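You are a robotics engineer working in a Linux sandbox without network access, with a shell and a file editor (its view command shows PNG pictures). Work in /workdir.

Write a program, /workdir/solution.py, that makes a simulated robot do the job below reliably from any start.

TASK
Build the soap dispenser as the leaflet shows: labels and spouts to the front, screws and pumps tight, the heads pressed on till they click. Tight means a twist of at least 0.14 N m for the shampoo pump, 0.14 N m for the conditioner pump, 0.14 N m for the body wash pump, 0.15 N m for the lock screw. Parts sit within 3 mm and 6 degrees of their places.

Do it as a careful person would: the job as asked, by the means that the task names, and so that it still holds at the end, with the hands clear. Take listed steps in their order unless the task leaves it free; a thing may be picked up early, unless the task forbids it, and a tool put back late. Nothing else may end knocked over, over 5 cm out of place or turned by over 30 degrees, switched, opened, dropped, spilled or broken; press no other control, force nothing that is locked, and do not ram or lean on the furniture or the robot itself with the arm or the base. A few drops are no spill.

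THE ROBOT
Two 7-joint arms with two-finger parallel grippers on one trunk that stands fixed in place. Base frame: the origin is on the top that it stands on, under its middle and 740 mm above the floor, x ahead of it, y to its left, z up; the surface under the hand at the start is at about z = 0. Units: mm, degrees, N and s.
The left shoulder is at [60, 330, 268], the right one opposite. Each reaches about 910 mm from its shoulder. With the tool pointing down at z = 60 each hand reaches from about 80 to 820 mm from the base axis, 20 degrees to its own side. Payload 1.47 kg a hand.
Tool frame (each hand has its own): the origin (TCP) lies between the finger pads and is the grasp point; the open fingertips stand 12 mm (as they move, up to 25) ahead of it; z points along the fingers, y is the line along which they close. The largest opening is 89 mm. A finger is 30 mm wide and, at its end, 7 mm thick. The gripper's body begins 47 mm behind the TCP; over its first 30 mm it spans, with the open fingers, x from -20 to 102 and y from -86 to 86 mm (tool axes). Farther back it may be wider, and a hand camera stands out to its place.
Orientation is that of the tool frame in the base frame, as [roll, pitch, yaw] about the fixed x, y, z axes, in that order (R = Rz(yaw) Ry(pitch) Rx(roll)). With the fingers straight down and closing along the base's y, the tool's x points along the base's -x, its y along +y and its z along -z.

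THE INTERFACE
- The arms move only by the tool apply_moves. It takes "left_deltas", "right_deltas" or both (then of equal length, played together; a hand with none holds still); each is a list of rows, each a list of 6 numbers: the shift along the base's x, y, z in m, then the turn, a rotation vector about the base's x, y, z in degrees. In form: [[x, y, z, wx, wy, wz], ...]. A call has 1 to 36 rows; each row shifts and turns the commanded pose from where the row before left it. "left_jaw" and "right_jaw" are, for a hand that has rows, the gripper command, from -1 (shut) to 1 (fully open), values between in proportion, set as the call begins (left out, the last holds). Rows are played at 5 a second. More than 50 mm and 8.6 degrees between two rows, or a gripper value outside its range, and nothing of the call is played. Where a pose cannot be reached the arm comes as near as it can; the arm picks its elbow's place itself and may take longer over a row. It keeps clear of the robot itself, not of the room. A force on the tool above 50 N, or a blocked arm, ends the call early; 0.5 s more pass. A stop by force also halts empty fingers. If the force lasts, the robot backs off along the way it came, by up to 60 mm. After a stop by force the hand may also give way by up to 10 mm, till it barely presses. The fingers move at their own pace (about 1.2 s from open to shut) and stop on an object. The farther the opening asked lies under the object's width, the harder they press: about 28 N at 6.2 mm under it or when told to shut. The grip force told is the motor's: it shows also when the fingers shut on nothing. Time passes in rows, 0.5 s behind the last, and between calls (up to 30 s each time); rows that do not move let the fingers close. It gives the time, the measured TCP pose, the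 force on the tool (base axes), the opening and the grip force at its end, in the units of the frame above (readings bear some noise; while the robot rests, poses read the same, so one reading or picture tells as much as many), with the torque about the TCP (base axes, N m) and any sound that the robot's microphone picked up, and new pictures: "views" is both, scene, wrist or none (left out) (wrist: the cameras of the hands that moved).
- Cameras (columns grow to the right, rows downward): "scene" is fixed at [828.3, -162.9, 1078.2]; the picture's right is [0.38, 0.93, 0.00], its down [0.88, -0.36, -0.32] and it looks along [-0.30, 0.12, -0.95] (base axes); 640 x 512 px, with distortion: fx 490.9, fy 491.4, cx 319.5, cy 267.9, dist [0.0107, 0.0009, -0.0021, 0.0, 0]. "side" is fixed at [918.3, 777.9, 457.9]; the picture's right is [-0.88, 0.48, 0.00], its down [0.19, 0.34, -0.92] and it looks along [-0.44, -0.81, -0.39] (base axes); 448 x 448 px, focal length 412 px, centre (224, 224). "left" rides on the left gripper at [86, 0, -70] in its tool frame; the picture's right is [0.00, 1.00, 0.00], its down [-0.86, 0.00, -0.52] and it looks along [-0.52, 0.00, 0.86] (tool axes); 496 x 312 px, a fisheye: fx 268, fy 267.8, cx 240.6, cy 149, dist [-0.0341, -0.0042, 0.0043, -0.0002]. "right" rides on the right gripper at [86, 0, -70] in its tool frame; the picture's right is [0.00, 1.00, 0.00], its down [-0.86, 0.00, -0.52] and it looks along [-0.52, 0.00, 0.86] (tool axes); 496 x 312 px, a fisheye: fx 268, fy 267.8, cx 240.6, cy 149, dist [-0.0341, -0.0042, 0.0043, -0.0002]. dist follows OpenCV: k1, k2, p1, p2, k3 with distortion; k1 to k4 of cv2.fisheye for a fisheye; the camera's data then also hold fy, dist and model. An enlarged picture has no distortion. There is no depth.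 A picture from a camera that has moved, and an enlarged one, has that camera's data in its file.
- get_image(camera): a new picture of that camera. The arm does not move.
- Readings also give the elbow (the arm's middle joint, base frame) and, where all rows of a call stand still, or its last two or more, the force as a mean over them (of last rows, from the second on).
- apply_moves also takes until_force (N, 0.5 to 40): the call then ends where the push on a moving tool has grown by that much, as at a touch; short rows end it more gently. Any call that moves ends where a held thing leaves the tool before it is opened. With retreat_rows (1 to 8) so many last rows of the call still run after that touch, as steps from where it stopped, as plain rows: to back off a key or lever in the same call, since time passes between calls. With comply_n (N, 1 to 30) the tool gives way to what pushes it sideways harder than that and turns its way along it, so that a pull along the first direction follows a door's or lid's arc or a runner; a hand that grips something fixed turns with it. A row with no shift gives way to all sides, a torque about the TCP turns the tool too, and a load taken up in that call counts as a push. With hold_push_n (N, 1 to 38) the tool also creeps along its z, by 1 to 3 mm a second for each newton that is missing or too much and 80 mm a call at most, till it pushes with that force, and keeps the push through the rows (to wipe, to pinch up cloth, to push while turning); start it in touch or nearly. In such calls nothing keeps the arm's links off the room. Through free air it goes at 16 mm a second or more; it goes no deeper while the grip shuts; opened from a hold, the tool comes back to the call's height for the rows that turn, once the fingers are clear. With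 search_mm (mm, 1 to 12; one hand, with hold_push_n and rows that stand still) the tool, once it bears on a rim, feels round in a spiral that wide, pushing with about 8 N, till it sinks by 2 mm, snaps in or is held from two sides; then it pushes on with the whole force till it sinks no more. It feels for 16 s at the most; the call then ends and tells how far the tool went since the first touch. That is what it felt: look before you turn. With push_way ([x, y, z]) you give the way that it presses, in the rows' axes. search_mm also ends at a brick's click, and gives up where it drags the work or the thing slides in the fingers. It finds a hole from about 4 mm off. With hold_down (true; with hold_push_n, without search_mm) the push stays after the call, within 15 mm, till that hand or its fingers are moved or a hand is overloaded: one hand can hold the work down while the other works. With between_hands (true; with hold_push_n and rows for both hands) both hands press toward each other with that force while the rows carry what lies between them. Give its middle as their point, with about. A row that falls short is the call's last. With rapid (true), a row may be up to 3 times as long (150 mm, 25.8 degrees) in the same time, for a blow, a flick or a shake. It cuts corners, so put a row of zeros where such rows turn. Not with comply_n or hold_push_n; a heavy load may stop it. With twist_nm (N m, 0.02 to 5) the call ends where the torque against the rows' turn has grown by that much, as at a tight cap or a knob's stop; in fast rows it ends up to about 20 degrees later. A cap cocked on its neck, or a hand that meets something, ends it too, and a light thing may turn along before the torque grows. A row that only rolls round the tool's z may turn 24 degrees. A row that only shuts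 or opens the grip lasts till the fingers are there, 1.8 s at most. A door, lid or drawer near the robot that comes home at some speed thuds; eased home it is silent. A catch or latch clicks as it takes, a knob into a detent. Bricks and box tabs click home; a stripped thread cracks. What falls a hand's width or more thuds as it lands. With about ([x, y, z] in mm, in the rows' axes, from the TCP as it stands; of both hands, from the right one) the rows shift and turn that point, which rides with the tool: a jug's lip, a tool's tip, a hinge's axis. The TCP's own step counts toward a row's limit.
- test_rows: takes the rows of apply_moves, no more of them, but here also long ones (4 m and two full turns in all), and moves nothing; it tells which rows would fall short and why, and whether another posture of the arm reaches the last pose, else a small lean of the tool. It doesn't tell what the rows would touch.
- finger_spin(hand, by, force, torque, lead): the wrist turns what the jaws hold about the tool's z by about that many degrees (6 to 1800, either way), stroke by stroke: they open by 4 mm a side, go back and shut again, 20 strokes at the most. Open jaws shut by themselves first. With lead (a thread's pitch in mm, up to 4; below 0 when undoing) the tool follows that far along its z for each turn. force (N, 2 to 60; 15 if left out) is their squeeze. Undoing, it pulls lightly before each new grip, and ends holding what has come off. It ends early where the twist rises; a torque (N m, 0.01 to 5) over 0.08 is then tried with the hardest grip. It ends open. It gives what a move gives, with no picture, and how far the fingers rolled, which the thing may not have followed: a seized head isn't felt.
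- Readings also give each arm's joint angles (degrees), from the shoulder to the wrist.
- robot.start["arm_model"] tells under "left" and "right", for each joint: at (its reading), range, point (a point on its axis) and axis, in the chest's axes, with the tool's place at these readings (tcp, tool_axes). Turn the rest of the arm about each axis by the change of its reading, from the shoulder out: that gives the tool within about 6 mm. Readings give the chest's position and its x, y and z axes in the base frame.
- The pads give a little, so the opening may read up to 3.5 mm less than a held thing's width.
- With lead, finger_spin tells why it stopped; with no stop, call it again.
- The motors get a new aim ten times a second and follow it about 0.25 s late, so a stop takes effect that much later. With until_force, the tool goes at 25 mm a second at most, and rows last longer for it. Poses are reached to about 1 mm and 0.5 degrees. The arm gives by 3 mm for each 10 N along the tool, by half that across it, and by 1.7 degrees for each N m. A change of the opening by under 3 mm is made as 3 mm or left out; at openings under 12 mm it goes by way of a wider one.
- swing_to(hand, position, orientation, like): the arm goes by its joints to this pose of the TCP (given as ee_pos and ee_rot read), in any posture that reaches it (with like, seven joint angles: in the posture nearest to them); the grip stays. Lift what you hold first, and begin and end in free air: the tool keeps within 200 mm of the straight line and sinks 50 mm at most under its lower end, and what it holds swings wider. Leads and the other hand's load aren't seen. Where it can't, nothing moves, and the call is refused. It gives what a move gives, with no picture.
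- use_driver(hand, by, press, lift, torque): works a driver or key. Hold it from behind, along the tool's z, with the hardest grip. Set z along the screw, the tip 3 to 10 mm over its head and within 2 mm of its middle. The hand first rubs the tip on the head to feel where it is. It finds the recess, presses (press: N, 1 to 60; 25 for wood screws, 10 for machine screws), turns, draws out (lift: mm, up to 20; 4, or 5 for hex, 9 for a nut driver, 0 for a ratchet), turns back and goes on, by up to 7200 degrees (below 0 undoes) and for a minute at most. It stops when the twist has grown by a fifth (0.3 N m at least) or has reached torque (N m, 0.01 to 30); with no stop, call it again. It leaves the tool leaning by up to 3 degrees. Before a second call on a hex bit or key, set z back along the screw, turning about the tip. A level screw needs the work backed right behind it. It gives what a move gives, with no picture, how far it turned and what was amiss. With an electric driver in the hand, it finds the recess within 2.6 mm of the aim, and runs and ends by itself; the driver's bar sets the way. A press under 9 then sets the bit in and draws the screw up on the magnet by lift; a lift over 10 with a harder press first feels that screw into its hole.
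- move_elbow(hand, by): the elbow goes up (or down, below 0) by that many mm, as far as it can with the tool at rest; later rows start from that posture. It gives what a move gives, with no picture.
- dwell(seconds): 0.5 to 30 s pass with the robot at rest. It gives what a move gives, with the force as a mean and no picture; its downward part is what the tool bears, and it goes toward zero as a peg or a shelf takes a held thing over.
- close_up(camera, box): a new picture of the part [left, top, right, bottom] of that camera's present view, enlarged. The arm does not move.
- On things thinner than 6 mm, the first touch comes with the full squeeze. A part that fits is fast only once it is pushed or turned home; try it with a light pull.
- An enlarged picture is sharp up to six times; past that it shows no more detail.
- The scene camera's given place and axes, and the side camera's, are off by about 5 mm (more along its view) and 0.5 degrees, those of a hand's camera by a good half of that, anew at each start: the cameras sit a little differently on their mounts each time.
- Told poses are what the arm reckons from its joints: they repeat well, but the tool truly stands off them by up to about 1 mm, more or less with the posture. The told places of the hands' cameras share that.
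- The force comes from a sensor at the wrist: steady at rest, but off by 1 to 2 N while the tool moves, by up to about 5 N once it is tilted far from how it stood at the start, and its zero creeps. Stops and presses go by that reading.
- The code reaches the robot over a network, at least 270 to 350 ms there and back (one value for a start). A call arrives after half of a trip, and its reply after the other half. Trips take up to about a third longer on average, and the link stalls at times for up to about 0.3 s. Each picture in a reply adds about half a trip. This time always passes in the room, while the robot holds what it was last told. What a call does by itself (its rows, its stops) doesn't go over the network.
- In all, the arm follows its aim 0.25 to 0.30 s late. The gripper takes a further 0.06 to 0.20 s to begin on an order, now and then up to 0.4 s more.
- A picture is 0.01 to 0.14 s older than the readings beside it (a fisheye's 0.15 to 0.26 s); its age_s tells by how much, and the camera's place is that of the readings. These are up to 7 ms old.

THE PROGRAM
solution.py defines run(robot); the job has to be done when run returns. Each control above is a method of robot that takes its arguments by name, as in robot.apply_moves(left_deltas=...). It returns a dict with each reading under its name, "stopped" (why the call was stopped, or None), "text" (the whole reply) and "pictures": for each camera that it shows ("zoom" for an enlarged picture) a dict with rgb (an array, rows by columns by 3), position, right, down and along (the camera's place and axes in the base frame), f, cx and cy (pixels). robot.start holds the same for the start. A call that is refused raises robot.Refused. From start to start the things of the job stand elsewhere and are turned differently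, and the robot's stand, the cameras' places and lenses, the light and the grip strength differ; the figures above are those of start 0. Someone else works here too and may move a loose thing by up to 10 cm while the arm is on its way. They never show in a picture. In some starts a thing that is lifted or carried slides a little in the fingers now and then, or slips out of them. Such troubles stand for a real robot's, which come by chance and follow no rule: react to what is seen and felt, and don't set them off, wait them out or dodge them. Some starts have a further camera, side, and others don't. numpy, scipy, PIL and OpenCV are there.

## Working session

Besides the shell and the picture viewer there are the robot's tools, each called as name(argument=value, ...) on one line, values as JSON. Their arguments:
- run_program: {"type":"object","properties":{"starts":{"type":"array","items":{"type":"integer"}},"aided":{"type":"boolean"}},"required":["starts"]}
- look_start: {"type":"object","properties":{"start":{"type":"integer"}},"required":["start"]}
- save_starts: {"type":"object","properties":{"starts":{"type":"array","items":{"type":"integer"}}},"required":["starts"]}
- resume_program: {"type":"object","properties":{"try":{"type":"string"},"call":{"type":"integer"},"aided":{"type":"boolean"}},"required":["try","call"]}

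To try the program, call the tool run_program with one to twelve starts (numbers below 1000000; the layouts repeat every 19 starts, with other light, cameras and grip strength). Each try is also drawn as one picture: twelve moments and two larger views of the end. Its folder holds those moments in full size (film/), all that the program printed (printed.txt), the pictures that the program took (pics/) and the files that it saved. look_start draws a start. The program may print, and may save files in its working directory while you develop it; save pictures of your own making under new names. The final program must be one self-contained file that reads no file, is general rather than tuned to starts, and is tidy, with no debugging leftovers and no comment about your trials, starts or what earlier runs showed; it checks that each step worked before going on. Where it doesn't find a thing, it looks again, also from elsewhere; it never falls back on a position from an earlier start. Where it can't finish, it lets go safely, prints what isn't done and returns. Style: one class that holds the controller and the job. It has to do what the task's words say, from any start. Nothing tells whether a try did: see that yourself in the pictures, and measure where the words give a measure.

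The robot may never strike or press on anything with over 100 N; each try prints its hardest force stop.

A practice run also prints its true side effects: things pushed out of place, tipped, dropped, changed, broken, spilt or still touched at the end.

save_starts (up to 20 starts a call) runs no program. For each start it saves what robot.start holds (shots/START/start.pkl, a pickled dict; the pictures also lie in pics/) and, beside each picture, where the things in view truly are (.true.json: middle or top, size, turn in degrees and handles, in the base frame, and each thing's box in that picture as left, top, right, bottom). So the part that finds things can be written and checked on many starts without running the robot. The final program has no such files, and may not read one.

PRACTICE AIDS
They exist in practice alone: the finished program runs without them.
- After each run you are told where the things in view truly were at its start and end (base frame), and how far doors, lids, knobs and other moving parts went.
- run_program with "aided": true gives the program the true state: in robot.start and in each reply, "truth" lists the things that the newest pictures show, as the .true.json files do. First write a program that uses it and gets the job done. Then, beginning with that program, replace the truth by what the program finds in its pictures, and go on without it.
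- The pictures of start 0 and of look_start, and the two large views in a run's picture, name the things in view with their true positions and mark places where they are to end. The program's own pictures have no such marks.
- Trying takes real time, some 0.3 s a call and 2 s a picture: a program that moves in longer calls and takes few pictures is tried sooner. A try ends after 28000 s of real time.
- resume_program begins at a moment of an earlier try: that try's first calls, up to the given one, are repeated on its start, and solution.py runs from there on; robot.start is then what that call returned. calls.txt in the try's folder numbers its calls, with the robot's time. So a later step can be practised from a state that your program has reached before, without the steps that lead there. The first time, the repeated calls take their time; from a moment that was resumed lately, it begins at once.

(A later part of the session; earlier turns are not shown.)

```bash
cd /workdir && sed -n 420,790p src/e_robot.py
```

```text
    def inspect(self, spot):
        """The pose of a screw on the floor near a spot as seen from two sides, and how well it is borne out."""
        spot = shift(*spot[:2], TRAY_FLOOR * self.on_tray(spot))
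        hand = self.nearer_hand(shift(y=100) @ spot)
        views = [self.look_from(hand, bearing(hand, spot) + spin, 10, 75, (rod(60, 0, 26),), spot, 4) for spin in (-60, 60)]
        if apart(spot, self.places["pump tray"]) < 170:
            self.measure(views, "pump tray", (4, 4, 0, 0, 0, 0.3))
        pose, score = fit_screw(views, spot, self.world())
        self.note("inspect", pose, score)
        return pose, score

    def view_round(self, name, pose):
        """A part's pose near this one as seen from two sides, and how well it is borne out."""
        model, others, is_round = model_of(name), self.world(name), HANDLING[kind_of(name)].period == 30
        if upright(pose):
            pivot = flat(*apply(pose, [0, 0, model[-1].high]), yaw_of(pose))
            tilt, spin, slack, starts = 3, 5 * (not is_round), 4, [pose]
        else:
            pivot = flat(*apply(pose @ inv(LYING[kind_of(name)]), [0, 0, 20]), heading(pose[:, 2]))
            tilt, spin, slack, starts = 6, 5, 4 * (not is_round), [pose]
            if not is_round:  # a flask may lie on an edge, or the other way round
                starts = [pose @ shift(z=52.7) @ turn(x=flip) @ turn(z=roll) @ shift(z=-52.7)
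                          for flip in (0, 180) for roll in (0, -12, 12)]
        hand, top = self.nearer_hand(pivot), apply(pose, surface(model))[:, 2].max()
        views = [self.look_from(hand, bearing(hand, pivot) + side, 35, top + 75, model, pose, 20) for side in (-55, 55)]
        poses = [fit(views, model, start, (12, 12, 12, 0, tilt, spin), others, 2.0, pivot)[0] for start in starts]
        poses = [refine(views, model, each, pivot, (2, 2, 2, slack, 4, spin), others) for each in poses]
        return best_of((each, agreement(views, model, each, others)) for each in poses)

    def examine(self, name):
        """Measures a part from two sides, in case it is higher, lower or more aslant than was thought."""
        pose = self.places[name]
        if name in SCREWS and pose[2, 3] < 50:
            pose, score = self.inspect(apply(self.places.pop(name), [0, 0, 12]))
        else:
            pose, score = self.view_round(name, pose)
            self.note("examined", name, pose, score)
            if lean_of(pose) < 1.5:
                pose = flat(*pose[:3, 3], yaw_of(pose))
        if score < SURE:
            raise Failed(f"the {name} is not where it should be")
        self.places[name] = pose

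    def face_front(self, name):
        """Turns a flask's known pose so that its front is the side with the label."""
        hand = self.nearer_hand(self.places[name])
        *faces, last = sorted(turned(self.places[name], 90), key=lambda pose: pose[0, 1])
        for pose in faces:
            view = self.look_from(hand, yaw_of(pose) - 90, 45, 185, FLASK, pose, 10)
            pose, score = fit([view], FLASK, pose, (8, 8, 0, 0, 0, 4), self.world(name))
            if score < SURE:
                raise Failed(f"the {name} is not where it was")
            if shows_label(view, pose):
                break
        else:
            pose = last
        self.places[name] = pose

    def measure(self, views, name, spans):
        """Corrects a thing's known pose if the views show it near there; tells how well they do."""
        model, names = self.looks(name)
        others = self.world(*names) + ([self.held()] if self.load else [])
        pose, score = fit(views, model, self.pose_of(name), spans, others, max(1.0, max(spans[:3]) / 7))
        if score > SURE and name in self.mounted:
            self.mounted[name] = inv(self.places["stand"]) @ pose
        elif score > SURE:
            self.places[name] = pose
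        return score

    def expect(self, views, name, spans):
        if self.measure(views, name, spans) < SURE:
            raise Failed(f"the {name} is not where it should be")

    def check_load(self, view, widely):
        """Measures how the held part sits in the fingers, where it may have slid."""
        hand, name, grip, width = self.load[:4]
        if name == "key":  # its handle is too round for a fit: see gauge_key
            return
        model, pose, others = model_of(name), self.tools[hand] @ grip, self.world()
        pads = flat(*apply(self.tools[hand], [0, 0, fingertip(width) - 5]), tool_yaw(self.tools[hand]))
        if kind_of(name) == "head":  # it may turn between the pads
            pose = fit([view], model, pose, (0.5, 0.5, 0, 0, 0, 25), others)[0]
        snug = (1.0, 0.5, 0.15, 0.4, 0.6, 0.5)
        pose, score = fit([view], model, pose, snug, others, pivot=pads)
        steps = [(0, 0, z, 0, tilt, 0) for z in (0, -12, -24) for tilt in (0, -12, 12)] if widely else [np.zeros(6)]
        slid, better = best_of(fit([view], model, stepped(pose, pads, step), (2, 0.4, 6, 0.3, 6, 0.3), others, 1.2, pads)
                               for step in steps)
        if name not in SCREWS and better > max(score + 0.08, CLEAR) and differ(pose, slid, 1.5, 2.5):
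            self.note("slid", name, inv(pose) @ slid, score, better)
            pose, score = slid, better
        # Most parts sit in the fingers just as they were measured before, unless they clearly moved.
        moved = np.linalg.norm(apply(pose - self.tools[hand] @ grip, surface(model)), axis=1).max()
        self.note("moved", round(moved, 1))
        if score > SURE and (moved > 2.8 or name in SCREWS):
            self.settle(pose)

    # ---- planning

    def reliefs(self, without=None):
        return [relief(self.obstacles(without), margin) for margin in (0.4, 3.5, 55)]

    def strains(self, name, options, poses, reliefs):
        """For each hand and hold, the least strain with the part at one of the poses, and that pose."""
        rise = HANDLING[kind_of(name)].depth + 35
        table = np.array([[strain(hand, pose @ hold.pose, hold.opening, rise, reliefs) for pose in poses]
                          for hand, hold in options])
        return table.min(1), [poses[index] for index in table.argmin(1)]

    def ease(self, name, pose, reliefs):
        """The least strain with which a part at this pose can be gripped."""
        options = [(hand, hold) for hand in SIDES for hold in holds(kind_of(name))]
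        return self.strains(name, options, turned(pose, HANDLING[kind_of(name)].period), reliefs)[0].min()

    def hindrance(self, name):
        """How hard it is to grip a part where it is; infinite if it is hemmed in."""
        return self.ease(name, self.places[name], self.reliefs(name)) if name in self.places else 0

    def spare_places(self, name):
        """Poses on free floor in and between the trays at which a part may be set aside; each with its equals."""
        kind, near, places = kind_of(name), relief(self.world(name), 22), []
        period = HANDLING[kind].period
        for x, y in product(*(np.arange(low, high, 38) for low, high in self.area(*TRAYS, margin=-35))):
            spot = shift(x, y, TRAY_FLOOR * self.on_tray((x, y, 0)))
            postures = [turned(pose, period) for pose in turned(spot, 30)[:period // 30] if kind not in ("pump", "key")]
            if not upright(self.places[name]) or name in SCREWS:
                postures += [[pose @ LYING[kind]] for pose in turned(spot, 30)]
            places += [poses for poses in postures
                       if ground(near, apply(poses[0], surface(model_of(name)))).max() <= spot[2, 3] + 1]
        return places

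    def plan(self, name, seats):
        """How to carry a part to one of its equal seats, setting it aside to grip it anew if need be.

        Gives the hand, the hold, the part's pose for it, where to carry it, and whether that is aside.
        """
        kind, reliefs = kind_of(name), self.reliefs(name)
        options = [(hand, hold) for hand in SIDES for hold in holds(kind)]
        takes, starts = self.strains(name, options, turned(self.places[name], HANDLING[kind].period), reliefs)
        costs, goals = self.strains(name, options, seats, reliefs)
        extras = np.array([hold.cost for _, hold in options])
        costs, aside = costs + extras, np.zeros(len(options), bool)
        if kind != "pump":  # a lying flask or screw is first stood up
            costs[[lean_of(hold.pose) < 155 for _, hold in options]] = np.inf
        if (takes + costs).min() == np.inf and takes.min() < np.inf:
            useful = np.flatnonzero((takes + extras <= np.sort(takes + extras)[:10].max()) & (takes < np.inf)
                                    | (costs < np.inf) | (extras < 0.5))
            options, starts, goals = ([each[index] for index in useful] for each in (options, starts, goals))
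            takes, extras, costs, aside = (each[useful] for each in (takes, extras, costs, aside))
            spare = [self.strains(name, options, poses, reliefs) for poses in self.spare_places(name)]
            table = np.array([strains + apart(poses[0], self.places[name]) / 800 for strains, poses in spare])
            table = table.reshape(-1, len(options))
            for _ in range(2):
                via = table + (table + costs).min(1, keepdims=True) + extras + 20
                for index in np.flatnonzero(via.min(0, initial=np.inf) < costs):
                    place = via[:, index].argmin()
                    costs[index], goals[index], aside[index] = via[place, index], spare[place][1][index], True
        best = np.argmin(takes + costs)
        self.note("plan", name, options[best], takes[best], costs[best], starts[best], goals[best], aside[best])
        if takes[best] + costs[best] == np.inf:
            raise Failed(f"there is no way to grip the {name}")
        hand, hold = options[best]
        if strain(hand, starts[best] @ hold.pose, opening_for(hold.width), 35, reliefs) < takes[best] + 0.3:
            hold = hold._replace(opening=opening_for(hold.width))
        return hand, hold, starts[best], goals[best], aside[best]

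    # ---- taking and placing

    def approach(self, name, seats, span):
        """Brings the hand that suits over a part and measures it within span; gives the score and the plan."""
        hand, hold, pose, goal, aside = self.plan(name, seats)
        self.places[name], model, tool = pose, model_of(name), pose @ hold.pose
        over = apply(pose, surface(model))[:, 2].max() + 25 - apply(tool, surface(gripper(hold.opening)))[:, 2].min()
        self.travel(hand, shift(z=over) @ tool, hold.opening)
        spin = 0 if HANDLING[kind_of(name)].period == 30 and upright(pose) else 5
        score = self.measure([self.look(hand, (model, pose), margin=11)], name, (span, span, 0, 0, 0, spin))
        return score * (apart(pose, self.places[name]) < 4), (hand, hold, over, goal, aside)

    def take(self, name, target, seat):
        """Picks a part up so that it can go to its seat, a pose in the target's frame."""
        frame = self.pose_of(target)
        seats = turned(frame @ seat, HANDLING[kind_of(name)].period)
        stray = not upright(self.places[name]) or name in SCREWS and self.places[name][2, 3] < 50
        score, plan = (0, None) if stray else self.approach(name, seats, 8)
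        if score < CLEAR:
            if name in LONG_PARTS:  # moved along itself, it would look much the same from so near
                self.seek(self.overview(), name)
            self.examine(name)
            for _ in range(3):
                if name in SCREWS and not upright(self.places[name]) and self.hindrance(name) == np.inf:
                    self.shove(name)
            plan = self.approach(name, seats, 1.5)[1]
        hand, hold, over, goal, aside = plan
        tool = self.places[name] @ hold.pose
        self.reach(hand, shift(z=over - 3) @ tool, shift(z=over - 18) @ tool, step=15, rest=0)
        if self.lower(hand, shift(z=3) @ tool, 6, step=5, beyond=0) > 3 or self.lower(hand, tool, 3, 1, beyond=0) > 2.5:
            raise Failed(f"the fingers met something over the {name}")
        self.jaws(hand, 0)
        if not self.grips(hand, hold.width):
            raise Failed(f"the fingers did not close on the {name}")
        origin = self.places.pop(name)
        self.load = Load(hand, name, inv(self.tools[hand]) @ origin, hold.width, origin,
                         *((None, goal) if aside else (target, inv(frame) @ goal)))
        if not self.rise(hand, 20, step=5, until_force=7):
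            self.move(hand, tool, step=2)
            self.places[name] = origin
            self.let_go()
            raise Failed(f"the {name} does not come free")
        if self.sunk(origin) > 30:
            self.rise(hand, self.sunk(origin) - 8)

    def shove(self, name):
        """Pushes a lying screw with one finger, sideways or back, to where it can be gripped."""
        reliefs, pose, hand = self.reliefs(name), self.places[name], self.nearer_hand(self.places["pump tray"])
        options = [(np.inf, None, None, None, None)]
        for spin, distance, aside in product(range(0, 181, 15), (15, 30, 45), (0, -1, 1, -2, 2)):
            frame = flat(*(pose @ inv(LYING["screw"]))[:3, 3], yaw_of(self.places["pump tray"]) + spin)
            if ground(reliefs[0], apply(frame, [[x, 0, 0] for x in range(distance + 5)])).max() > frame[2, 3] + 1:
                continue
            rear = apply(inv(frame) @ pose, surface(SCREW))[:, 0].min() - 5
            ways = []
            for gap, side, way, pitch, roll in product((14, 28), (-1, 1), (-1, 1), (0, 15, 30), (0, 15)):
                finger = turn(x=-roll * side) @ grasp((0, -side * (gap + 7) / 2, 0), 90 - 90 * way, -way * pitch, gap, way * CORNER)
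                start, end = (frame @ shift(rear + x, aside, 8.4) @ finger for x in (-3, distance))
                ways.append((sum(strain(hand, tool, gap, 30, reliefs) for tool in (start, end)), gap, start, end))
            cost, *way = min(ways, key=lambda each: each[0])
            push = shift(*distance * frame[:3, 0])
            if cost < np.inf:
                options.append((cost + min(self.ease(name, push @ pose, reliefs), 20) - distance / 30 + abs(aside) / 4,
                                *way, push))
        cost, gap, start, end, push = min(options, key=lambda option: option[0])
        self.note("shove", cost, hand, gap, start, end)
        if cost == np.inf:
            raise Failed(f"there is no way to free the {name}")
        self.travel(hand, shift(z=35) @ start, gap)
        if self.lower(hand, start, 3, step=3, beyond=0) < 3:
            self.move(hand, shift(z=self.tools[hand][2, 3] - start[2, 3]) @ end, step=3, until_force=8)
        self.rise(hand, 30)
        self.places[name] = push @ pose
        self.examine(name)

    def tool_for(self, pose):
        """The tool's pose that brings the held part to this pose."""
        return pose @ inv(self.load.grip)

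    def held(self):
        return model_of(self.load.name), self.tools[self.load.hand] @ self.load.grip

    def settle(self, pose):
        """Takes note that the held part is at this pose."""
        self.load = self.load._replace(grip=inv(self.tools[self.load.hand]) @ pose)

    def destination(self):
        return self.pose_of(self.load.target) @ self.load.place if self.load.target else self.load.place

    def let_go(self):
        """Opens the hand that holds a part and takes it up; tells which hand that is."""
        hand, width, self.load = self.load.hand, self.load.width, None
        self.jaws(hand, opening_for(width))
        self.rise(hand, 45)
        return hand

    def set_down(self, place):
        """Stands or lays the held part on a free place, or puts it back into its holder."""
        hand, name, depth = self.load.hand, self.load.name, self.sunk(place)
        self.travel(hand, self.tool_for(shift(z=depth + 40) @ place))
        self.check_load(self.look(hand, self.held(), margin=15), widely=True)
        self.reach(hand, self.tool_for(shift(z=depth + 8) @ place), step=10, rest=0)
        if not self.peck_in(self.tool_for(shift(z=-2) @ place), max(6, depth / 2) + 2):
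            raise Failed(f"the {name} met something as it was set down")
        self.places[name] = place
        self.let_go()

    def align(self, depth):
        """Brings the held part close over its seat; gives the tool's pose for that seat."""
        hand, target = self.load.hand, self.load.target
        self.travel(hand, self.tool_for(shift(z=depth + 35) @ self.destination()))
        view = self.look(hand, self.held(), (STAND, self.places["stand"]), margin=12)
        self.check_load(view, widely=True)
        self.expect([view], "stand", (6, 6, 0, 0, 0, 2))
        goal = self.tool_for(self.destination())
        self.reach(hand, shift(z=depth + 30) @ goal, shift(z=depth + 14) @ goal, step=10, rest=0)
        if self.lower(hand, shift(z=min(depth + 4, 26)) @ goal, step=5, beyond=0) > 4:
            raise Stuck(f"the {self.load.name} met something over its place")
        view = self.look(hand, self.held(), (model_of(self.load.name), self.destination()), margin=14)
        self.check_load(view, widely=False)
        self.measure([view], target, (1.5, 1.5, 0, 0, 0, 0.5 if target == "stand" else 0))
        return self.tool_for(self.destination())

    def peck_in(self, goal, within):
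        """Lowers the held part till the tool is this near its goal, trying round about where it catches."""
        centre, spots, catch = np.zeros(3), list(PECKS), -np.inf
        while spots:
            spot = centre + 0.9 * np.array(spots.pop(0))
            short = self.peck(self.load.hand, goal, spot, 1.8 * (catch > 0))
            self.note("short", self.load.name, spot[:2], round(short, 1))
            if short < within:
                return True
            if short < catch - 3:  # through one hole and on the rim of the next
                centre, spots = spot, PECKS[1:]
            catch = short if catch < 0 else min(catch, short)
        return False

    def rub_in(self, goal, within):
        """Lowers the held part till the tool is this near its goal, feeling round under a push where it catches."""
        hand, depth = self.load.hand, HANDLING[kind_of(self.load.name)].depth
        for spin in (0, -1, 1):
            aim = self.tool_for(goal @ self.load.grip @ turn(z=spin))
            self.move(hand, shift(z=depth + 3) @ aim, step=3, rest=1)
            if self.lower(hand, aim, 3, step=1.0) > within:
                self.play(hand, np.zeros((3, 6)), hold_push_n=8, search_mm=3, push_way=DOWN)
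            self.note("short", self.load.name, np.array([spin, 0.0]), round(self.reading(hand)[2, 3] - goal[2, 3], 1))
            if self.reading(hand)[2, 3] - goal[2, 3] < within:
                return True
            self.rise(hand, 8, step=3)
        return False

    def slip_on(self, goal, drop):
        """Feels how high a held head stands beside its socket, then for where it drops lower than that."""
        rim = self.peck(self.load.hand, goal, (0, 5.5, 0), 0)
        self.note("rim", round(rim, 1))
        self.rise(self.load.hand, 3, step=3)
        return self.peck_in(goal, rim - drop)

    def draw_in(self, push, force, hinge, tilt):
        """Draws the held part against a side of its seat and tilts it about a hinge in its own frame."""
        hand = self.load.hand
        self.move(hand, shift(*push) @ self.tools[hand], step=1.0, until_force=force)
        level = stepped(self.tools[hand], self.held()[1] @ hinge, (0, 0, 0, *tilt))
        return any(self.move(hand, level, rate=2, until_force=4) for _ in range(2))

    def tip_in(self, goal, within):
        """Dips one edge or corner of the held part into its seat, draws it against the sides and lays it flat."""
        hand, name, grip, width = self.load[:4]
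        (angle, edge, way, slope, end), reliefs = TIPPING[name], self.reliefs()
        rim = goal @ grip @ shift(z=HANDLING[name].depth)
        lengthwise, crosswise = rim[:3, 0], rim[:3, 1]

        def tipped(side, along, height):
            return self.tool_for(rim @ shift(end + along - slope, side * (edge + 4 * way), height)
                                 @ turn(x=-side * angle) @ turn(y=slope) @ shift(-end, -side * edge))

        def effort(side):
            tool = tipped(side, 0, 4)
            return (min(strain(hand, tool, round(width), 5, reliefs), 50)
                    + np.linalg.norm(arm_line(hand, tool)[0] - shoulder(hand)) / 200)

        side = min((-1, 1), key=effort)
        corner = shift(end, side * edge)
        for along, past in ((0, 2.7), (-1.3, 3.3), (1.3, 3.3), (-2.6, 4), (2.6, 4), (0, 4.5)):
            self.move(hand, tipped(side, along, 4), step=3)
            short = self.lower(hand, tipped(side, along, -4.5), 3, step=1.0, beyond=0)
            self.note("dipped", name, side, along, round(short, 1))
            inside = short < 2.3
            if inside and slope:
                inside = self.draw_in((slope + past - along) * lengthwise, 2.5, corner, (0, -slope, 0))
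                along = (self.held()[1] - rim)[:3, 3] @ lengthwise - 0.5
            if inside and self.draw_in(-side * way * (3.2 + past) * crosswise, 8, corner, (side * angle, 0, 0)):
                short = self.lower(hand, shift(*along * lengthwise) @ goal, 5)
                self.note("short", name, np.array([along, 0.0]), round(short, 1))
                if short < within:
                    return True
            self.rise(hand, rim[2, 3] + 3 - apply(self.held()[1], surface(model_of(name)))[:, 2].min(), step=3)
        return False

    def insert(self, depth):
        """Brings the held part into its seat, which it enters by this depth."""
        kind = kind_of(self.load.name)
        way_in = {"grid": self.tip_in, "yoke": self.tip_in, "flask": self.rub_in, "head": self.slip_on}.get(kind, self.peck_in)
        if not way_in(self.align(depth), HANDLING[kind].within):
            raise Stuck(f"the {self.load.name} does not go into its place")
```

```bash
cd /workdir && sed -n 790,1123p src/e_robot.py
```

```text
    def fetch(self, name, target, seat):
        """Gets a part into a hand in a grip that takes it to its seat."""
        for _ in range(5):
            if not self.load:
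                if kind_of(name) == "flask" and upright(self.places[name]):
                    self.face_front(name)
                self.take(name, target, seat)
            if self.load.target:
                return
            self.set_down(self.load.place)
        raise Failed(f"the {name} does not come into the right grip")

    def release(self):
        """Leaves the held part in its seat; tells which hand held it."""
        self.mounted[self.load.name] = inv(self.places["stand"]) @ self.destination()
        return self.let_go()

    def confirm(self, hand, name):
        """Makes sure that a part sits in its seat."""
        seat, kind = self.mounted[name], kind_of(name)
        view = self.look(hand, (model_of(name), self.pose_of(name)), margin=10)
        score = self.measure([view], name, (3, 3, 2, 0, 0, 0 if HANDLING[kind].period == 30 else 20 if kind == "head" else 3))
        self.note("seated", name, round(score, 2), inv(seat) @ self.mounted[name])
        if score < SURE + 0.1 or differ(self.mounted[name], seat, 6, 6):
            self.places[name] = self.places["stand"] @ self.mounted.pop(name)
            self.examine(name)
            if differ(self.places[name], self.places["stand"] @ seat, 4.5, 6):
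                raise Stuck(f"the {name} does not sit in its place")
            del self.places[name]
        self.mounted[name] = seat

    # ---- the steps

    def mount(self, name, seat, target="stand"):
        """Puts a part into its seat, a pose in the target's frame."""
        self.fetch(name, target, seat)
        self.insert(HANDLING[kind_of(name)].depth)
        self.confirm(self.release(), name)

    def set_screw(self, name):
        """Puts a screw into the free post that is farther from the screws' tray."""
        if not self.load and name not in self.places:
            self.find_screws()
        seats = [shift(side * POST_X, 0, SCREW_SET - POST_TOP) for side in (-1, 1)]
        seat = max((seat for seat in seats if all(apart(self.mounted["yoke"] @ seat, self.mounted[screw]) > 20
                                                  for screw in SCREWS if screw in self.mounted)),
                   key=lambda seat: apart(self.pose_of("yoke") @ seat, shift(*shoulder(self.nearer_hand(self.places["pump tray"])))))
        self.mount(name, seat, "yoke")

    def spin(self, hand, left):
        """Turns a pump that has so far left to go, gently at first; tells whether it resists the twist."""
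        stopped = self.call("finger_spin", hand=hand, by=1150, lead=float(np.clip(left / 3, 0.1, PUMP_LEAD)),
                            force=15 if left > PUMP_LEAD else 60, torque=TIGHT)["stopped"] or ""
        self.tools[hand] = self.reading(hand)
        reached = re.search(r"about ([\d.]+) N m", stopped)
        return float(reached[1]) >= FIRM if reached else "torque asked" in stopped

    def wring(self, hand, left):
        """Runs a screw down that has so far left to go, with the fingertips just over the yoke."""
        width, stroke, stops = HANDLING["screw"].width, SCREW_LEAD * 220 / 360, 0
        self.lower(hand, shift(z=-left) @ self.tools[hand], 3, step=1.0, beyond=4)
        self.rise(hand, 1.1)
        for count in range(round(left / stroke) + 3):
            self.jaws(hand, width + 5.5)
            back = int(np.clip(round((110 - wrist_turn(hand, self.tools[hand])) / 20), 1, 11))
            self.play(hand, [(0, 0, stroke / 11, 0, 0, 20)] * back)
            self.jaws(hand, 0)
            if not self.grips(hand, width):
                raise Failed("the fingers did not close on the screw")
            stops = 0 if self.play(hand, [(0, 0, -stroke / 11, 0, 0, -20)] * 11, twist_nm=FIRM) else stops + 1
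            if stops == 2:
                break
        return True

    def upright_hand(self, name, hold):
        """The hand that best reaches a mounted part from straight above."""
        pose, reliefs = self.pose_of(name), self.reliefs(name)
        return min(SIDES, key=lambda hand: strain(hand, flat(*pose[:3, 3], bearing(hand, pose)) @ hold.pose,
                                                  hold.opening, 30, reliefs))

    def sight(self, hand, name, hold):
        """Measures the stand and a screw or pump in it from two sides; gives the tool's pose to hold that."""
        views = []
        for spin in (-65, 0):
            pose = self.pose_of(name)
            self.travel(hand, flat(*pose[:3, 3] + [0, 0, 45], bearing(hand, pose) + spin) @ hold.pose, hold.opening)
            if not views:
                self.expect([self.look(hand, (STAND, self.places["stand"]), margin=10)], "stand", (6, 6, 0, 0, 0, 3))
            views.append(self.look(hand, (model_of(name)[1:], self.pose_of(name)), margin=12))
        self.expect(views, name, (3, 3, 7, 0, 0, 0))
        return flat(*self.pose_of(name)[:3, 3], bearing(hand, pose)) @ hold.pose

    def tighten(self, name, tight, twist):
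        """Turns a screw or a pump with the fingers till its foot is down at this height and it resists."""
        hold = min(holds(kind_of(name)), key=lambda each: each.pose[2, 2])
        hand, firm = self.upright_hand(name, hold), False
        for _ in range(6):
            tool = self.sight(hand, name, hold)
            left = self.mounted[name][2, 3] - tight
            self.note("left", name, round(left, 1), firm)
            if firm and left < 2:
                self.mounted[name][2, 3] = tight
                return
            self.reach(hand, shift(z=40) @ tool, shift(z=30) @ tool, rest=0)
            if self.lower(hand, tool, step=4, beyond=0) > 3:
                raise Failed(f"the fingers met something over the {name}")
            firm = twist(hand, max(left, 0))
            self.mounted[name][2, 3] = max(tight, self.mounted[name][2, 3] + self.tools[hand][2, 3] - tool[2, 3])
            self.jaws(hand, hold.opening)
            self.rise(hand, 45)
        raise Stuck(f"the {name} does not turn tight")

    def fasten(self, name):
        """Runs a screw down in its post."""
        if name not in self.mounted:
            self.set_screw(name)
        self.tighten(name, SCREW_TIGHT, self.wring)

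    def sight_tip(self, top):
        """Looks for the key's tip against a screw's dark top, and corrects the grip; gives how far off that was."""
        hand, lever = self.load.hand, KEY[-1].low
        eye = (inv(self.load.grip) @ CAMERA)[:3, 3]
        self.rise(hand, 9, step=3)
        for guess in (0, 6, -6, 12, -12):
            self.reach(hand, self.tool_for(top @ shift(guess + 9 * eye[0] / eye[2], 0, 9)), step=3)
            view = self.look(hand, (SCREW[1:], self.pose_of(self.load.target)), margin=16)
            key = self.held()[1]
            (x, y), contrast = bright_tip(view, key)
            self.note("tip", view, key, x, y, contrast)
            if contrast > 0.5:
                self.settle(stepped(key, key @ shift(z=lever), (0, 0, 0, *np.degrees([y / lever, -x / lever]), 0)))
                self.measure([view], self.load.target, (1.5, 1.5, 0, 0, 0, 0))
                return math.hypot(x, y)
        return 0

    def gauge_key(self):
        """Finds how the key sits in the fingers, where it may have slid: by a touch on its screw's rim, and by sight."""
        self.align(RECESS + 16)
        for _ in range(4):
            top = self.destination() @ shift(z=RECESS)
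            slide = self.peck(self.load.hand, self.tool_for(shift(z=-10) @ top), (0, 3.5, 0), 0) - 10
            self.note("touched", round(slide, 1))
            self.settle(shift(z=-slide if self.state["stopped"] else -8) @ self.held()[1])
            if self.sight_tip(top) < 1.5:
                return

    def turn_key(self, goal, spot):
        """Turns the key by a stroke under a light push, so that it drops in, and lifts it out.

        Tells whether the screw resisted, and how far the tip sank under the screw's top.
        """
        hand = self.load.hand
        self.peck(hand, goal, spot, 0)
        key = shift(*self.sinking(hand, RECESS)) @ self.held()[1]
        arc = [self.tool_for(key @ turn(z=-angle)) for angle in np.linspace(0, SWING, 20)]
        self.move(hand, arc[0], step=1.5, rest=1, pressing=True)
        firm = not self.move(hand, *arc[1:], pressing=True, twist_nm=TIGHT) and "torque" in self.state["stopped"]
        depth = goal[2, 3] + RECESS - self.reading(hand)[2, 3]
        slack = self.tool_for(self.held()[1] @ turn(z=5 * firm))
        self.move(hand, slack, shift(z=goal[2, 3] + RECESS + 3 - slack[2, 3]) @ slack, step=2.5, rest=0)
        return firm, depth

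    def lock(self, name):
        """Turns a screw tight with the key."""
        hand, screw = self.nearer_hand(self.places["pump tray"]), self.pose_of(name)
        seat = shift(z=SCREW[-1].high - RECESS) @ turn(z=bearing(hand, screw) + SWING / 2 - yaw_of(screw))
        self.fetch("key", name, seat)
        self.load = self.load._replace(target=name, place=seat)
        self.gauge_key()
        goal, spots = self.tool_for(self.destination()), list(PECKS[:12])
        for _ in range(20):
            firm, depth = self.turn_key(goal, 0.8 * np.array(spots[0]))
            self.note("stroke", spots[0], firm, round(depth, 1))
            if depth < HANDLING["key"].within:
                spots.pop(0)
            elif firm:
                return
            if depth > RECESS + 1.5 or not spots:  # beside the head, or nowhere in
                break
        raise Stuck(f"the key does not turn the {name} tight")

    def lock_screws(self):
        """Turns both screws tight with the key, the farther one first: a grip for that suits both."""
        base = shift(*shoulder(self.nearer_hand(self.places["pump tray"])))
        for name in sorted(SCREWS, key=lambda name: -apart(self.pose_of(name), base)):
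            self.lock(name)

    def stow_key(self):
        """Puts the key back into its holder; if it misses the hole, it has slid and is gauged anew."""
        hand, place, depth = self.load.hand, self.load.origin, KEY_HOLDER[0].high
        for again in range(3):
            if again:
                self.gauge_key()
            self.travel(hand, self.tool_for(shift(z=depth + 40) @ place))
            view = self.look(hand, (KEY_HOLDER, place), margin=12)
            place = best_of([(place, SURE), fit([view], KEY_HOLDER, place, (6, 6, 0, 0, 0, 1), [self.held()])])[0]
            self.reach(hand, self.tool_for(shift(z=depth + 16) @ place), step=10, rest=0)
            if self.peck_in(self.tool_for(shift(z=-2) @ place), depth / 3):
                self.places["key"] = place
                self.let_go()
                return
            self.rise(hand, 30)
        raise Stuck("the key does not go into its holder")

    def put_back(self):
        """Returns what a hand holds to where it came from."""
        if self.load and self.load.name == "key":
            self.stow_key()
        elif self.load:
            self.set_down(self.load.origin)

    def fit_pump(self, colour):
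        """Screws a pump into its flask."""
        name = f"{colour} pump"
        if name not in self.mounted:
            self.mount(name, shift(z=PUMP_SET - PLATE), f"{colour} flask")
        self.tighten(name, PUMP_TIGHT, self.spin)

    def press_top(self, name, force):
        """Presses on a head with the fingertips, which stand a little apart to keep it level."""
        hold = Hold(grasp((0, 0, 23), 0, 0, 12), 12, 12, 0)
        hand, pose = self.upright_hand(name, hold), self.pose_of(name)
        tool = flat(*pose[:3, 3], bearing(hand, pose)) @ hold.pose
        self.travel(hand, shift(z=35) @ tool, hold.opening)
        self.reach(hand, shift(z=SOCKET + 4) @ tool, step=10)
        self.lower(hand, tool, 3)
        self.press(hand, force)
        self.reach(hand, shift(z=35) @ tool, step=10)
        self.confirm(hand, name)

    def press_head(self, colour):
        """Presses a head on its pump with the spout to the front: in the grip and, if need be, from above."""
        name, pump = f"{colour} head", f"{colour} pump"
        if name not in self.mounted:
            self.mounted[pump] = shift(*self.mounted[pump][:3, 3])
            self.fetch(name, pump, flat(0, 0, STEM_TOP - SOCKET, -90))
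            self.clicked = False
            self.insert(SOCKET)
            self.press(self.load.hand, 30)
            self.confirm(self.release(), name)
        for force in (32, 40):
            if not self.clicked:
                self.press_top(name, force)
        if not self.clicked:
            raise Stuck(f"the {name} does not click")

    def steps(self):
        """The steps in the leaflet's order."""
        yield Step(1, "finding the parts", None, self.survey)
        yield Step(2, "the drip pan", "pan", partial(self.mount, "pan", shift(0, PAN_Y, PLATE)))
        yield Step(3, "the drip grid", "grid", partial(self.mount, "grid", shift(0, PAN_Y, PLATE + PAN_FLOOR)))
        for k, colour in enumerate(COLOURS):
            pocket = shift((k - 1) * POCKET_PITCH, POCKET_Y, PLATE)
            yield Step(4, f"the {colour} flask", f"{colour} flask", partial(self.mount, f"{colour} flask", pocket))
        yield Step(5, "the yoke", "yoke", partial(self.mount, "yoke", shift(0, POCKET_Y, POST_TOP)))
        for screw in SCREWS:
            yield Step(6.1, f"the {screw}", screw, partial(self.set_screw, screw))
        for screw in SCREWS:
            yield Step(6.2, f"running down the {screw}", screw, partial(self.fasten, screw))
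        yield Step(6.3, "tightening the screws", "key", self.lock_screws)
        yield Step(6.4, "putting back the key", "key", self.put_back)
        for colour in COLOURS:
            yield Step(7, f"the {colour} pump", f"{colour} pump", partial(self.fit_pump, colour))
        for colour in COLOURS:
            yield Step(8, f"the {colour} head", f"{colour} head", partial(self.press_head, colour))

    def withdraw(self):
        """Takes the hands up from whatever they were at."""
        self.call("dwell", seconds=0.5)
        for hand in SIDES:
            self.tools[hand] = self.reading(hand)
            if not (self.load and self.load.hand == hand) and self.state[f"{hand}_gripper_force"] > 5:
                self.jaws(hand, opening_for(self.gap(hand)))
            if self.tools[hand][2, 3] < 260:
                self.rise(hand, 25, step=5, until_force=8)

    def recover(self, needed):
        """Looks over the table anew for all that is loose, and above all for the part that is needed."""
        views = self.overview()
        for name in PARTS:
            if name in self.places and name != needed:
                self.locate(views, name)
        if needed in SCREWS:
            self.places.pop(needed, None)
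        elif needed not in self.mounted and not self.load:
            self.seek(views, needed)

    def attempt(self, step, lost):
        """Does a step, trying again where it goes wrong; tells whether it is done."""
        for attempt in range(ATTEMPTS):
            try:
                if attempt:
                    self.withdraw()
                if lost and step.part:
                    self.recover(step.part)
                step.action()
                return True
            except (Failed, self.robot.Refused) as failure:
                print(f"{step.what}: {failure}")
                self.note("FAILED", step.what, failure)
                lost = not isinstance(failure, Stuck)
        return False

    def clear(self):
        """Puts back what a hand still holds, and takes the hands aside."""
        try:
            self.withdraw()
            self.put_back()
            for hand in SIDES:
                self.park(hand)
        except (Failed, self.robot.Refused) as failure:
            print(f"clearing the hands: {failure}")

    def build(self):
        steps, failures = list(self.steps()), Counter()
        while steps:
            step = min((step for step in steps if step.stage == steps[0].stage),
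                       key=lambda step: (failures[step.what], np.floor(self.hindrance(step.part))))
            if failures[step.what] == ROUNDS:
                break
            if self.attempt(step, lost=failures[step.what] > 0):
                steps.remove(step)
                continue
            failures[step.what] += 1
            self.clear()
            if self.load:
                break
        self.clear()
        print("Not done: " + ", ".join(step.what for step in steps) if steps else "The dispenser is built.")


def run(robot):
    Builder(robot).build()
```

```bash
cd /workdir && cat dev/harness.py dev/t12.py dev/mock.py; cat /tmp/mt12.py
```

```text
# ================= development harness (not part of the final program)
import pickle, time, traceback, base64, zlib, os
np.set_printoptions(suppress=True, precision=2, linewidth=170)
def xyzw(p): return np.array([*p[:3,3],yaw_of(p),lean_of(p)])
def six(p): return np.array([*p[:3,3],*Rotation.from_matrix(p[:3,:3]).as_rotvec(degrees=True)])
def draw(view,items,gain=1.3,others=()):
    im=(255*(np.clip(view['rgb'][...,::-1],0,255)/255.)**(1/gain)).astype(np.uint8).copy()
    for model,pose in items:
        pts,px,n=visible_edges(view,model,pose,spacing(model),others)
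        if not len(pts): continue
        o,t=nearest_edges(view,px,n,max(.45/grain(view,apply(pose,pts.mean(0))),1))
        for p,k in zip(px,t): cv2.circle(im,tuple(int(v) for v in p*16),14,(0,255,0) if k>.5 else(0,0,255),-1,cv2.LINE_AA,4)
    return im
def slim(v): return {k:x for k,x in v.items() if k not in('image','fields')}
T0=time.time(); LOG=[]; FITS=[]; COUNT=[0]; LOUD=[False]
def log(*a):
    line=f'[{COUNT[0]} {time.time()-T0:.0f}] '+' '.join(str(x) for x in a); LOG.append(line)
    if LOUD[0]: print(line)
    open('log.txt','a').write(line+'\n')
_fit=fit; PEND=[]; SAVE=[True]
def fit(views,model,pose,spans,others=(),step=1.0,pivot=None):
    r=_fit(views,model,pose,spans,others,step,pivot)
    PEND.append((views,model,pose,spans,others,step,pivot,r)); return r
def flush(tag,pose=None):
    if not PEND: return
    views,model,start,spans,others,step,pivot,r=max(PEND,key=lambda p:p[7][1]) if pose is None else min(PEND,key=lambda p:np.abs(p[7][0]-pose).sum()); PEND.clear()
    k=len(FITS); FITS.append(dict(tag=tag,views=[slim(v) for v in views],model=[tuple(s) for s in model],start=start,spans=spans,others=[([tuple(s) for s in m],p) for m,p in others],step=step,pivot=pivot,pose=r[0],score=r[1],call=COUNT[0]))
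    for v in FITS[-1]['views']: v['screens']=[([tuple(s) for s in m],p) for m,p in v['screens']]
    log(f'  fit{k}',tag,xyzw(r[0]),'d',six(inv(start)@r[0]),f'score {r[1]:.2f}')
    im=draw(views[-1],[(model,r[0])],others=others); cv2.putText(im,f'{k} c{COUNT[0]} {tag} {r[1]:.2f}',(3,14),0,.5,(0,255,255),1); cv2.imwrite(f'fit{k:03}.jpg',im)
class TimeUp(BaseException): pass
class Dev(Builder):
    truth={}
    def call(self,control,**a):
        COUNT[0]+=1
        if self.state['t']>self.cap: self.cap=1e9; raise TimeUp()
        r=Builder.call(self,control,**a)
        for t in r.get('truth') or []:
            old=self.truth.get(t['name']); self.truth[t['name']]=t
            if t['name']!='lock screw' and old and np.abs(np.array(old['centre'])-t['centre']).max()>0.5 and 'tray' not in t['name'] and 'towel' not in t['name'] and 'leaflet' not in t['name']: log('      TRUE',t['name'],t['centre'],t['yaw'],'tilt',t['tilt'])
        sc=[(t['centre'],t['tilt']) for t in r.get('truth') or [] if t['name']=='lock screw']
        new=[x for x in sc if x not in self.truth.setdefault('screws',[])]
        if new: self.truth['screws']+=new; log('      TRUE screw',new)
        if control not in('get_image','close_up'):
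            h='left' if any('left' in str(k) for k in list(a)+[a.get('hand')]) else 'right'
            opts={k:v for k,v in a.items() if 'deltas' not in k}
            extra={k:v for k,v in r.items() if k not in self.robot.start and k!='truth' and 'so far' not in k and 'mean force' not in k and 'joints allow' not in k and not k.startswith('stopped in') and not (control=='move_elbow' and 'out of reach' in k)}
            if control=='test_rows': log('   ',r['text'][:600].replace('\n',' / '))
            else: log('   ',h[0],control if control!='apply_moves' else len(a[h+'_deltas']),opts or '',f"t{r['t']:.0f}",xyzw(self.reading(h))[:3],f'y{tool_yaw(self.reading(h)):.0f} l{180-lean_of(self.reading(h)):.1f}','F',np.array(r[h+'_wrist_force']),'T',np.array(r[h+'_torque']),'gap',r[h+'_finger_gap'],r[h+'_gripper_force'],'J',[round(j) for j in r[h+'_joint angles']],(r['stopped'] or '')[:18],extra or '')
            if control not in('apply_moves','test_rows','move_elbow') or (r['stopped'] and 'as much as was asked' not in r['stopped']): log('      TEXT',' / '.join(l for l in r['text'].split('\n') if not l.startswith(('left_','right_','chest','t:','left joints','right joints')))[:500])
        return r
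    def note(self,what,*a):
        if what=='calibrated': log('mount',a[0],six(a[1]),'stand',xyzw(a[2]),np.round(a[3],2)); PEND.clear()
        elif what=='find':
            f=sorted(a[1],key=lambda x:-x[1]); log('find',a[0],xyzw(f[0][0]),np.array([x[1] for x in f[:4]])); PEND.clear()
        elif what in('inspect','examined'):
            p,x=a[-2:]; log(what,xyzw(p@shift(z=12*(what=='inspect'))),round(x,2)); flush(what,p)
        elif what=='plan':
            name,(hand,hold),take,cost,start,goal,aside=a; t=start@hold.pose
            log('PLAN',name,hand,f'w{hold.width} take {take:.1f} lean {180-lean_of(t):.0f} wound {wrist_turn(hand,t):.0f} cost {cost:.1f}','ASIDE '+str(xyzw(goal)) if aside else '')
        elif what=='tip':
            v,key,x,y,c=a; log(f'tip {x:+.1f} {y:+.1f} c{c:.2f}'); best=key@shift(x,y); px=project(v,best[None,:3,3])[0]; k=300/(24/grain(v,best[:3,3]))
            A=np.array([[k,0,150-k*px[0]],[0,k,150-k*px[1]]]); im=(255*(np.clip(cv2.warpAffine(v['rgb'].astype(np.float32),A,(300,300),flags=cv2.INTER_CUBIC)[...,::-1],0,255)/255)**.6).astype(np.uint8).copy()
            an=np.radians(np.arange(30,390,60))
            for p in project(v,apply(best,np.column_stack([np.cos(an),np.sin(an),0*an])*2.85))@A[:,:2].T+A[:,2]: cv2.circle(im,tuple(int(x) for x in p),1,(0,0,255),-1)
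            cv2.putText(im,f'c{COUNT[0]} {x:+.1f} {y:+.1f} {c:.2f}',(3,14),0,.5,(0,255,255),1); cv2.imwrite(f'tip{COUNT[0]:04}.jpg',im)
        elif what=='shove': log('SHOVE',a[:3],[xyzw(p) for p in a[3:] if p is not None])
        else: log(what,*[six(x) if getattr(x,'shape',0)==(4,4) else x for x in a])
        if what=='FAILED':
            try: self.snap('failed',self.places['stand'][:3,3] if 'stand' in self.places else (500,0),250)
            except Exception as e: log('snap',e)
    def measure(self,views,name,spans):
        PEND.clear(); r=Builder.measure(self,views,name,spans); flush(name); return r
    def check_load(self,view,widely):
        PEND.clear(); Builder.check_load(self,view,widely); flush('held '+self.load.name,self.tools[self.load.hand]@self.load.grip)
    def face_front(self,name):
        Builder.face_front(self,name); flush('label'); log('front',xyzw(self.places[name]))
    cap=1e9
    def attempt(self,step,lost):
        log('STEP',step.what,f"t{self.state['t']:.0f}"); return Builder.attempt(self,step,lost)
    def only(self,*words):
        all_=list(Builder.steps(self)); self.steps=lambda:[s for s in all_ if any(w in s.what for w in words)]; self.build(); del self.steps
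    def layout(self):
        t=[t for t in self.robot.start['truth'] if t['name']=='dispenser stand'][0]['centre']
        return min(STANDS,key=lambda k:np.linalg.norm(np.array(STANDS[k])-t[:2]))
    def snap(self,tag,centre,half=130):
        v=self.look('scene',((Solid(2*half,2*half,1,0,half),),shift(*centre[:2])),margin=0); cv2.imwrite(f'snap_{COUNT[0]}_{tag}.jpg',np.clip(v['rgb'][...,::-1],0,255).astype(np.uint8)); return v
def guarded(f):
    def run(robot):
        try: f(robot)
        except TimeUp: log('TIME UP'); print('time up')
        except Exception: log(traceback.format_exc()); print(traceback.format_exc()[-900:])
        finally: pickle.dump(FITS,open('fits.pkl','wb'))
    return run
STANDS={0: [496.0, 10.0], 1: [492.0, 5.0], 2: [488.0, -3.0], 3: [449.0, 70.0], 4: [460.0, 23.0], 5: [478.0, -14.0], 6: [537.0, -1.0], 7: [503.0, -38.0], 8: [484.0, 55.0], 9: [561.0, 32.0], 10: [557.0, -82.0], 11: [539.0, 96.0], 12: [528.0, 6.0], 13: [551.0, 50.0], 14: [423.0, -34.0], 15: [525.0, -105.0], 16: [536.0, 51.0], 17: [537.0, 77.0], 18: [558.0, -124.0]}
class T12(Dev):
    fails=Counter()
    def attempt(self,step,lost):
        try: ok=Dev.attempt(self,step,lost)
        except Exception: log(traceback.format_exc()); log('GIVEN UP',step.what); print('CRASH',step.what); self.clear(); return True
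        self.fails[step.what]+=not ok
        if self.fails[step.what]>=2 and not ok: log('GIVEN UP',step.what); print('GIVEN UP',step.what); self.clear(); return not self.load
        return ok
    def lock(self,name):
        y=lambda:[(t['centre'],t['yaw']) for t in self.state.get('truth') or [] if t['name']=='lock screw']
        log('LOCK',name,y()); Dev.lock(self,name); log('LOCKED',y())
@guarded
def run(robot):
    b=T12(robot); b.cap=2450
    if 'truth' in robot.start: log('LAYOUT',b.layout())
    b.build(); log('END',f"t{b.state['t']:.0f}"); b.snap('end',b.places['stand'][:3,3])
exec(open('/workdir/dev/s3.py').read().split("if __name__")[0])
LY={2:(-5,-124,0),18:(1,-126,180),8:(-3,-91,180),14:(29,-91,15),15:(-23,-99,85),3:(30,-159,120)}
def true_screws(s,A):
    out=[]
    for x in truth(s)['lock screw']:
        if x['tilt']>45:
            a=LY[s]; out.append(A@flat(a[0],a[1],4 if a[1]>-140 else 0,a[2])@LYING["screw"])
        else: out.append(shift(*x['centre'][:2],4))
    if len(out)<2: out.append(A@shift(-2,-108,4))
    return out
class Refused(Exception): pass
class Mock:
    Refused=Refused
    def __init__(self,s):
        self.start=pickle.load(open(f'/workdir/shots/{s}/start.pkl','rb')); self.st=dict(self.start); self.t=0; self.calls=0; self.pics=0; self.low=(99,)
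        self.T={}
        for h in SIDES:
            p=shift(*self.st[h+'_ee_pos']); p[:3,:3]=Rotation.from_euler('xyz',self.st[h+'_ee_rot'],degrees=True).as_matrix(); self.T[h]=p
        self.j7={h:self.st[h+'_joint angles'][6] for h in SIDES}; self.maxj=0; self.jw=''; self.far=0
    def reply(self,stopped=None):
        r=dict(self.st); self.calls+=1
        for h,p in self.T.items():
            r[h+'_ee_pos']=p[:3,3].tolist(); r[h+'_ee_rot']=Rotation.from_matrix(p[:3,:3]).as_euler('xyz',degrees=True).tolist()
            r[h+'_joint angles']=POSTURE[:6]+[self.j7[h]]; r[h+'_elbow']=shoulder(h)+[0,0,200]
        r['stopped']=stopped; r['t']=self.t; return r
    def apply_moves(self,**a):
        for h in SIDES:
            if h+'_deltas' in a:
                rows=np.array(a[h+'_deltas']); assert len(rows)<=36; self.t+=len(rows)*.2+.9
                assert np.linalg.norm(rows[:,:3],axis=1).max()<=.05 and np.linalg.norm(rows[:,3:],axis=1).max()<=(24 if not rows[:,3:5].any() else 8.6),rows
                if h+'_jaw' in a:
                    g=44.5*(a[h+'_jaw']+1); self.st[h+'_finger_gap']=g if g>1 else self.b.lasthold.width; self.st[h+'_gripper_force']=0 if g>1 else 28
                b=self.b; skip=b.touching
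                R=relief(b.world(skip),0); gp=surface(gripper(round(self.st[h+'_finger_gap'])))
                if a.get('until_force',0)>=18: rows=rows[:3]
                if a.get('until_force',0)==3 and 'running' in b.what: rows=rows[:-5]
                if a.get('until_force',0)==3 and 'tighten' in b.what and b.load: rows=rows[:-7]
                ab=self.T[h][:3,3]+a['about'] if 'about' in a else None
                for r in rows:
                    p=self.T[h]; c=p[:3,3] if ab is None else ab; q=shift(*(c+1000*r[:3]))@turn(*r[3:])@shift(*-c)@p
                    self.j7[h]+=SIDES[h]*wrap(wrist_turn(h,q)-wrist_turn(h,p)); self.T[h]=q; self.maxj=max(self.maxj,abs(self.j7[h])); self.jw=b.what if abs(self.j7[h])==self.maxj else self.jw
                    if 'until_force' in a: self.t+=max(0,np.linalg.norm(r[:3])*1000/25-.2)
                    self.low=min(self.low,(round(headroom(R,apply(q,gp)).min(),1),b.what,self.calls))
                    d=np.linalg.norm(arm_line(h,q)[0]-shoulder(h))
                    if d>642: print('   stretch',round(d),b.what,q[:3,3].round())
                    self.far=max(self.far,d)
        r=self.reply('torque' if 'twist_nm' in a and (self.calls%3==0 or 'tighten' in b.what) or a.get('until_force',0)>=18 else None)
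        if a.get('until_force',0)>=28: r['heard']='snap'
        return r
    def finger_spin(self,hand,by,lead,**a):
        self.T[hand]=shift(z=-3*lead)@self.T[hand]; self.t+=65; return self.reply('the torque asked' if lead<.3 or lead>2 else None)
    def move_elbow(self,**a): return self.reply()
    def dwell(self,**a): return self.reply()
    def use_driver(self,**a): self.t+=30; return self.reply()
def fit(views,model,pose,*a,**k): return pose,np.float64(.9)
def refine(views,model,pose,*a,**k): return pose
def agreement(*a,**k): return .9
def dark_spots(views,area,near,reach,others,tint): return np.array([apply(p,[0,0,12]) for p in B.TS if p[2,3]<50]+[[500,300,17.]])
def fit_screw(views,spot,others):
    p=min(B.TS,key=lambda p:apart(p@shift(z=12),spot)); return p,np.float64(.8 if apart(p@shift(z=12),spot)<16 else .2)
def shows_label(view,pose): return not differ(pose,B.TP[B.touching],5,10)
def bright_tip(view,key): return (.2,.1),1.
def colour_share(*a): return 1.
def in_sight(view,points,others=()): return np.ones(len(points),bool)
def search(views,part,area,tint,keep):
    n=[k for k in PARTS if PARTS[k].model==part.model and PARTS[k].colour==part.colour][0]; p=B.TP[n]
    return [p@inv(part.posture)] if upright(p)==upright(part.posture) else [shift(1,1)]
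class MB(Builder):
    touching=None; what=''; drops={}
    def look(self,*a,**k): self.robot.pics+=1; self.robot.t+=.6; return {}
    def survey(self):
        self.overview(); self.places.update(self.TP)
        for hand in SIDES:
            stand=self.places['stand']
            for spin,height in((-115,175),(-40,215),(40,165),(115,190)): self.look_from(hand,bearing(hand,stand)+spin,40,height,STAND,stand,10)
    def find(self,views,name,part,area):
        Builder.find(self,views,name,part,area); p=self.TP[name]
        return p,np.float64(.8 if upright(p)==upright(part.posture) else .3)
    def face_front(self,name): self.touching=name; Builder.face_front(self,name)
    def take(self,name,*a):
        self.touching=name; Builder.take(self,name,*a)
        if name in SCREWS: self.TS=[p for p in self.TS if apart(p,self.load.origin)>5]
        if name in self.drops:
            self.TP[name]=self.drops.pop(name)(self,name); self.robot.st[self.load.hand+'_finger_gap']=0.; self.rise(self.load.hand,10)
    def set_down(self,place):
        name=self.load.name; Builder.set_down(self,place); self.TP[name]=place
        if name in SCREWS: self.TS.append(place)
    def tighten(self,name,*a): self.touching=name; self.lasthold=holds(kind_of(name))[0]; Builder.tighten(self,name,*a)
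    def peck(self,hand,goal,spot,lift):
        if spot[1]==3.5: self.move(hand,shift(z=10)@goal); self.state['stopped']='touch'; return 10.2
        r=Builder.peck(self,hand,goal,spot,lift); return r+12 if spot[1]==5.5 else r+8*('head' in self.load.name)
    def press(self,hand,force): Builder.press(self,hand,force); self.clicked=True
    def attempt(self,st,lost): self.what=st.what; return Builder.attempt(self,st,lost)
    def shove(self,name): self.touching=name; self.pre=self.places[name]; Builder.shove(self,name)
    def note(self,w,*a):
        if w=='shove':
            cost,hand,gap,st,en=a
            if cost<np.inf: d=en[:3,3]-st[:3,3]; d*=1-4/np.linalg.norm(d); self.TS=[shift(*d)@p if apart(p,self.pre)<3 else p for p in self.TS]; self.plans.append(f'SHOVE{hand[0]}{180-lean_of(st):.0f}g{gap}d{np.linalg.norm(d):.0f}/{cost:.1f}')
        if w=='plan':
            name,(hand,hold),take,cost,start,goal,aside=a; self.lasthold=hold
            tool=start@hold.pose
            self.plans.append(f"{''.join(x[0] for x in name.split()) if ' ' in name else name[:2]}:{hand[0]}{180-lean_of(tool):.0f}/{take:.1f}+{cost:.1f}"+('*' if aside else '')+(f'@{goal[:2,3].round()}w{hold.width}' if aside else ''))
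rng=np.random.default_rng(int(os.environ.get('SEED',0)))
def fallen(b,name):
    R=relief(b.world(name),2)
    while True:
        x,y=b.places['stand'][:2,3]+rng.uniform(-1,1,2)*(150,330); z=4*b.on_tray((x,y,0)); p=flat(x,y,z,rng.uniform(0,360))@LYING[kind_of(name)]
        if x>b.places['stand'][0,3]-110 and ground(R,apply(p,surface(model_of(name)))).max()<=z+.5: b.plans.append(f'DROP{x:.0f},{y:.0f},{heading(p[:,2]):.0f}/9'); return p
if __name__=='__main__':
  for s in map(int,sys.argv[1:]):
    t=time.time(); r=Mock(s); B=b=MB(r); r.b=b; b.drops={n:fallen for n in os.environ.get('DROP','').split(',') if n}; b.plans=[]; b.TP=true_places(s); b.TS=true_screws(s,b.TP['pump tray'])
    import io,contextlib; o=io.StringIO()
    with contextlib.redirect_stdout(o): b.build()
    L=list(dict.fromkeys(l[:90] for l in o.getvalue().split('\n') if l and 'is built' not in l)); print(s,*L[:3],f't{r.t:.0f} calls{r.calls} pics{r.pics} j7 {r.maxj:.0f} {r.jw[-12:]} far{r.far:.0f} low {r.low[0]:.1f} {r.low[1][4:]}',f'',' '.join(p for p in b.plans[6:] if 'SHOVE' in p or sum(map(float,p.split('/')[1].split('*')[0].split('+')))>3),flush=True)
src=open('/workdir/dev/mock.py').read().split("if __name__=='__main__':\n  for s")[0]; exec(src)
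def log(*a): print(*[str(x)[:600] for x in a])
import traceback
Dev=MB; guarded=lambda f:f
exec(open('/workdir/dev/t12.py').read())
for s in map(int,sys.argv[1:]):
    r=Mock(s); B=b=T12(r); r.b=b; b.plans=[]; b.TP=true_places(s); b.TS=true_screws(s,b.TP['pump tray']); b.build(); print(s,r.t,r.low,r.maxj,b.plans[6:])
```

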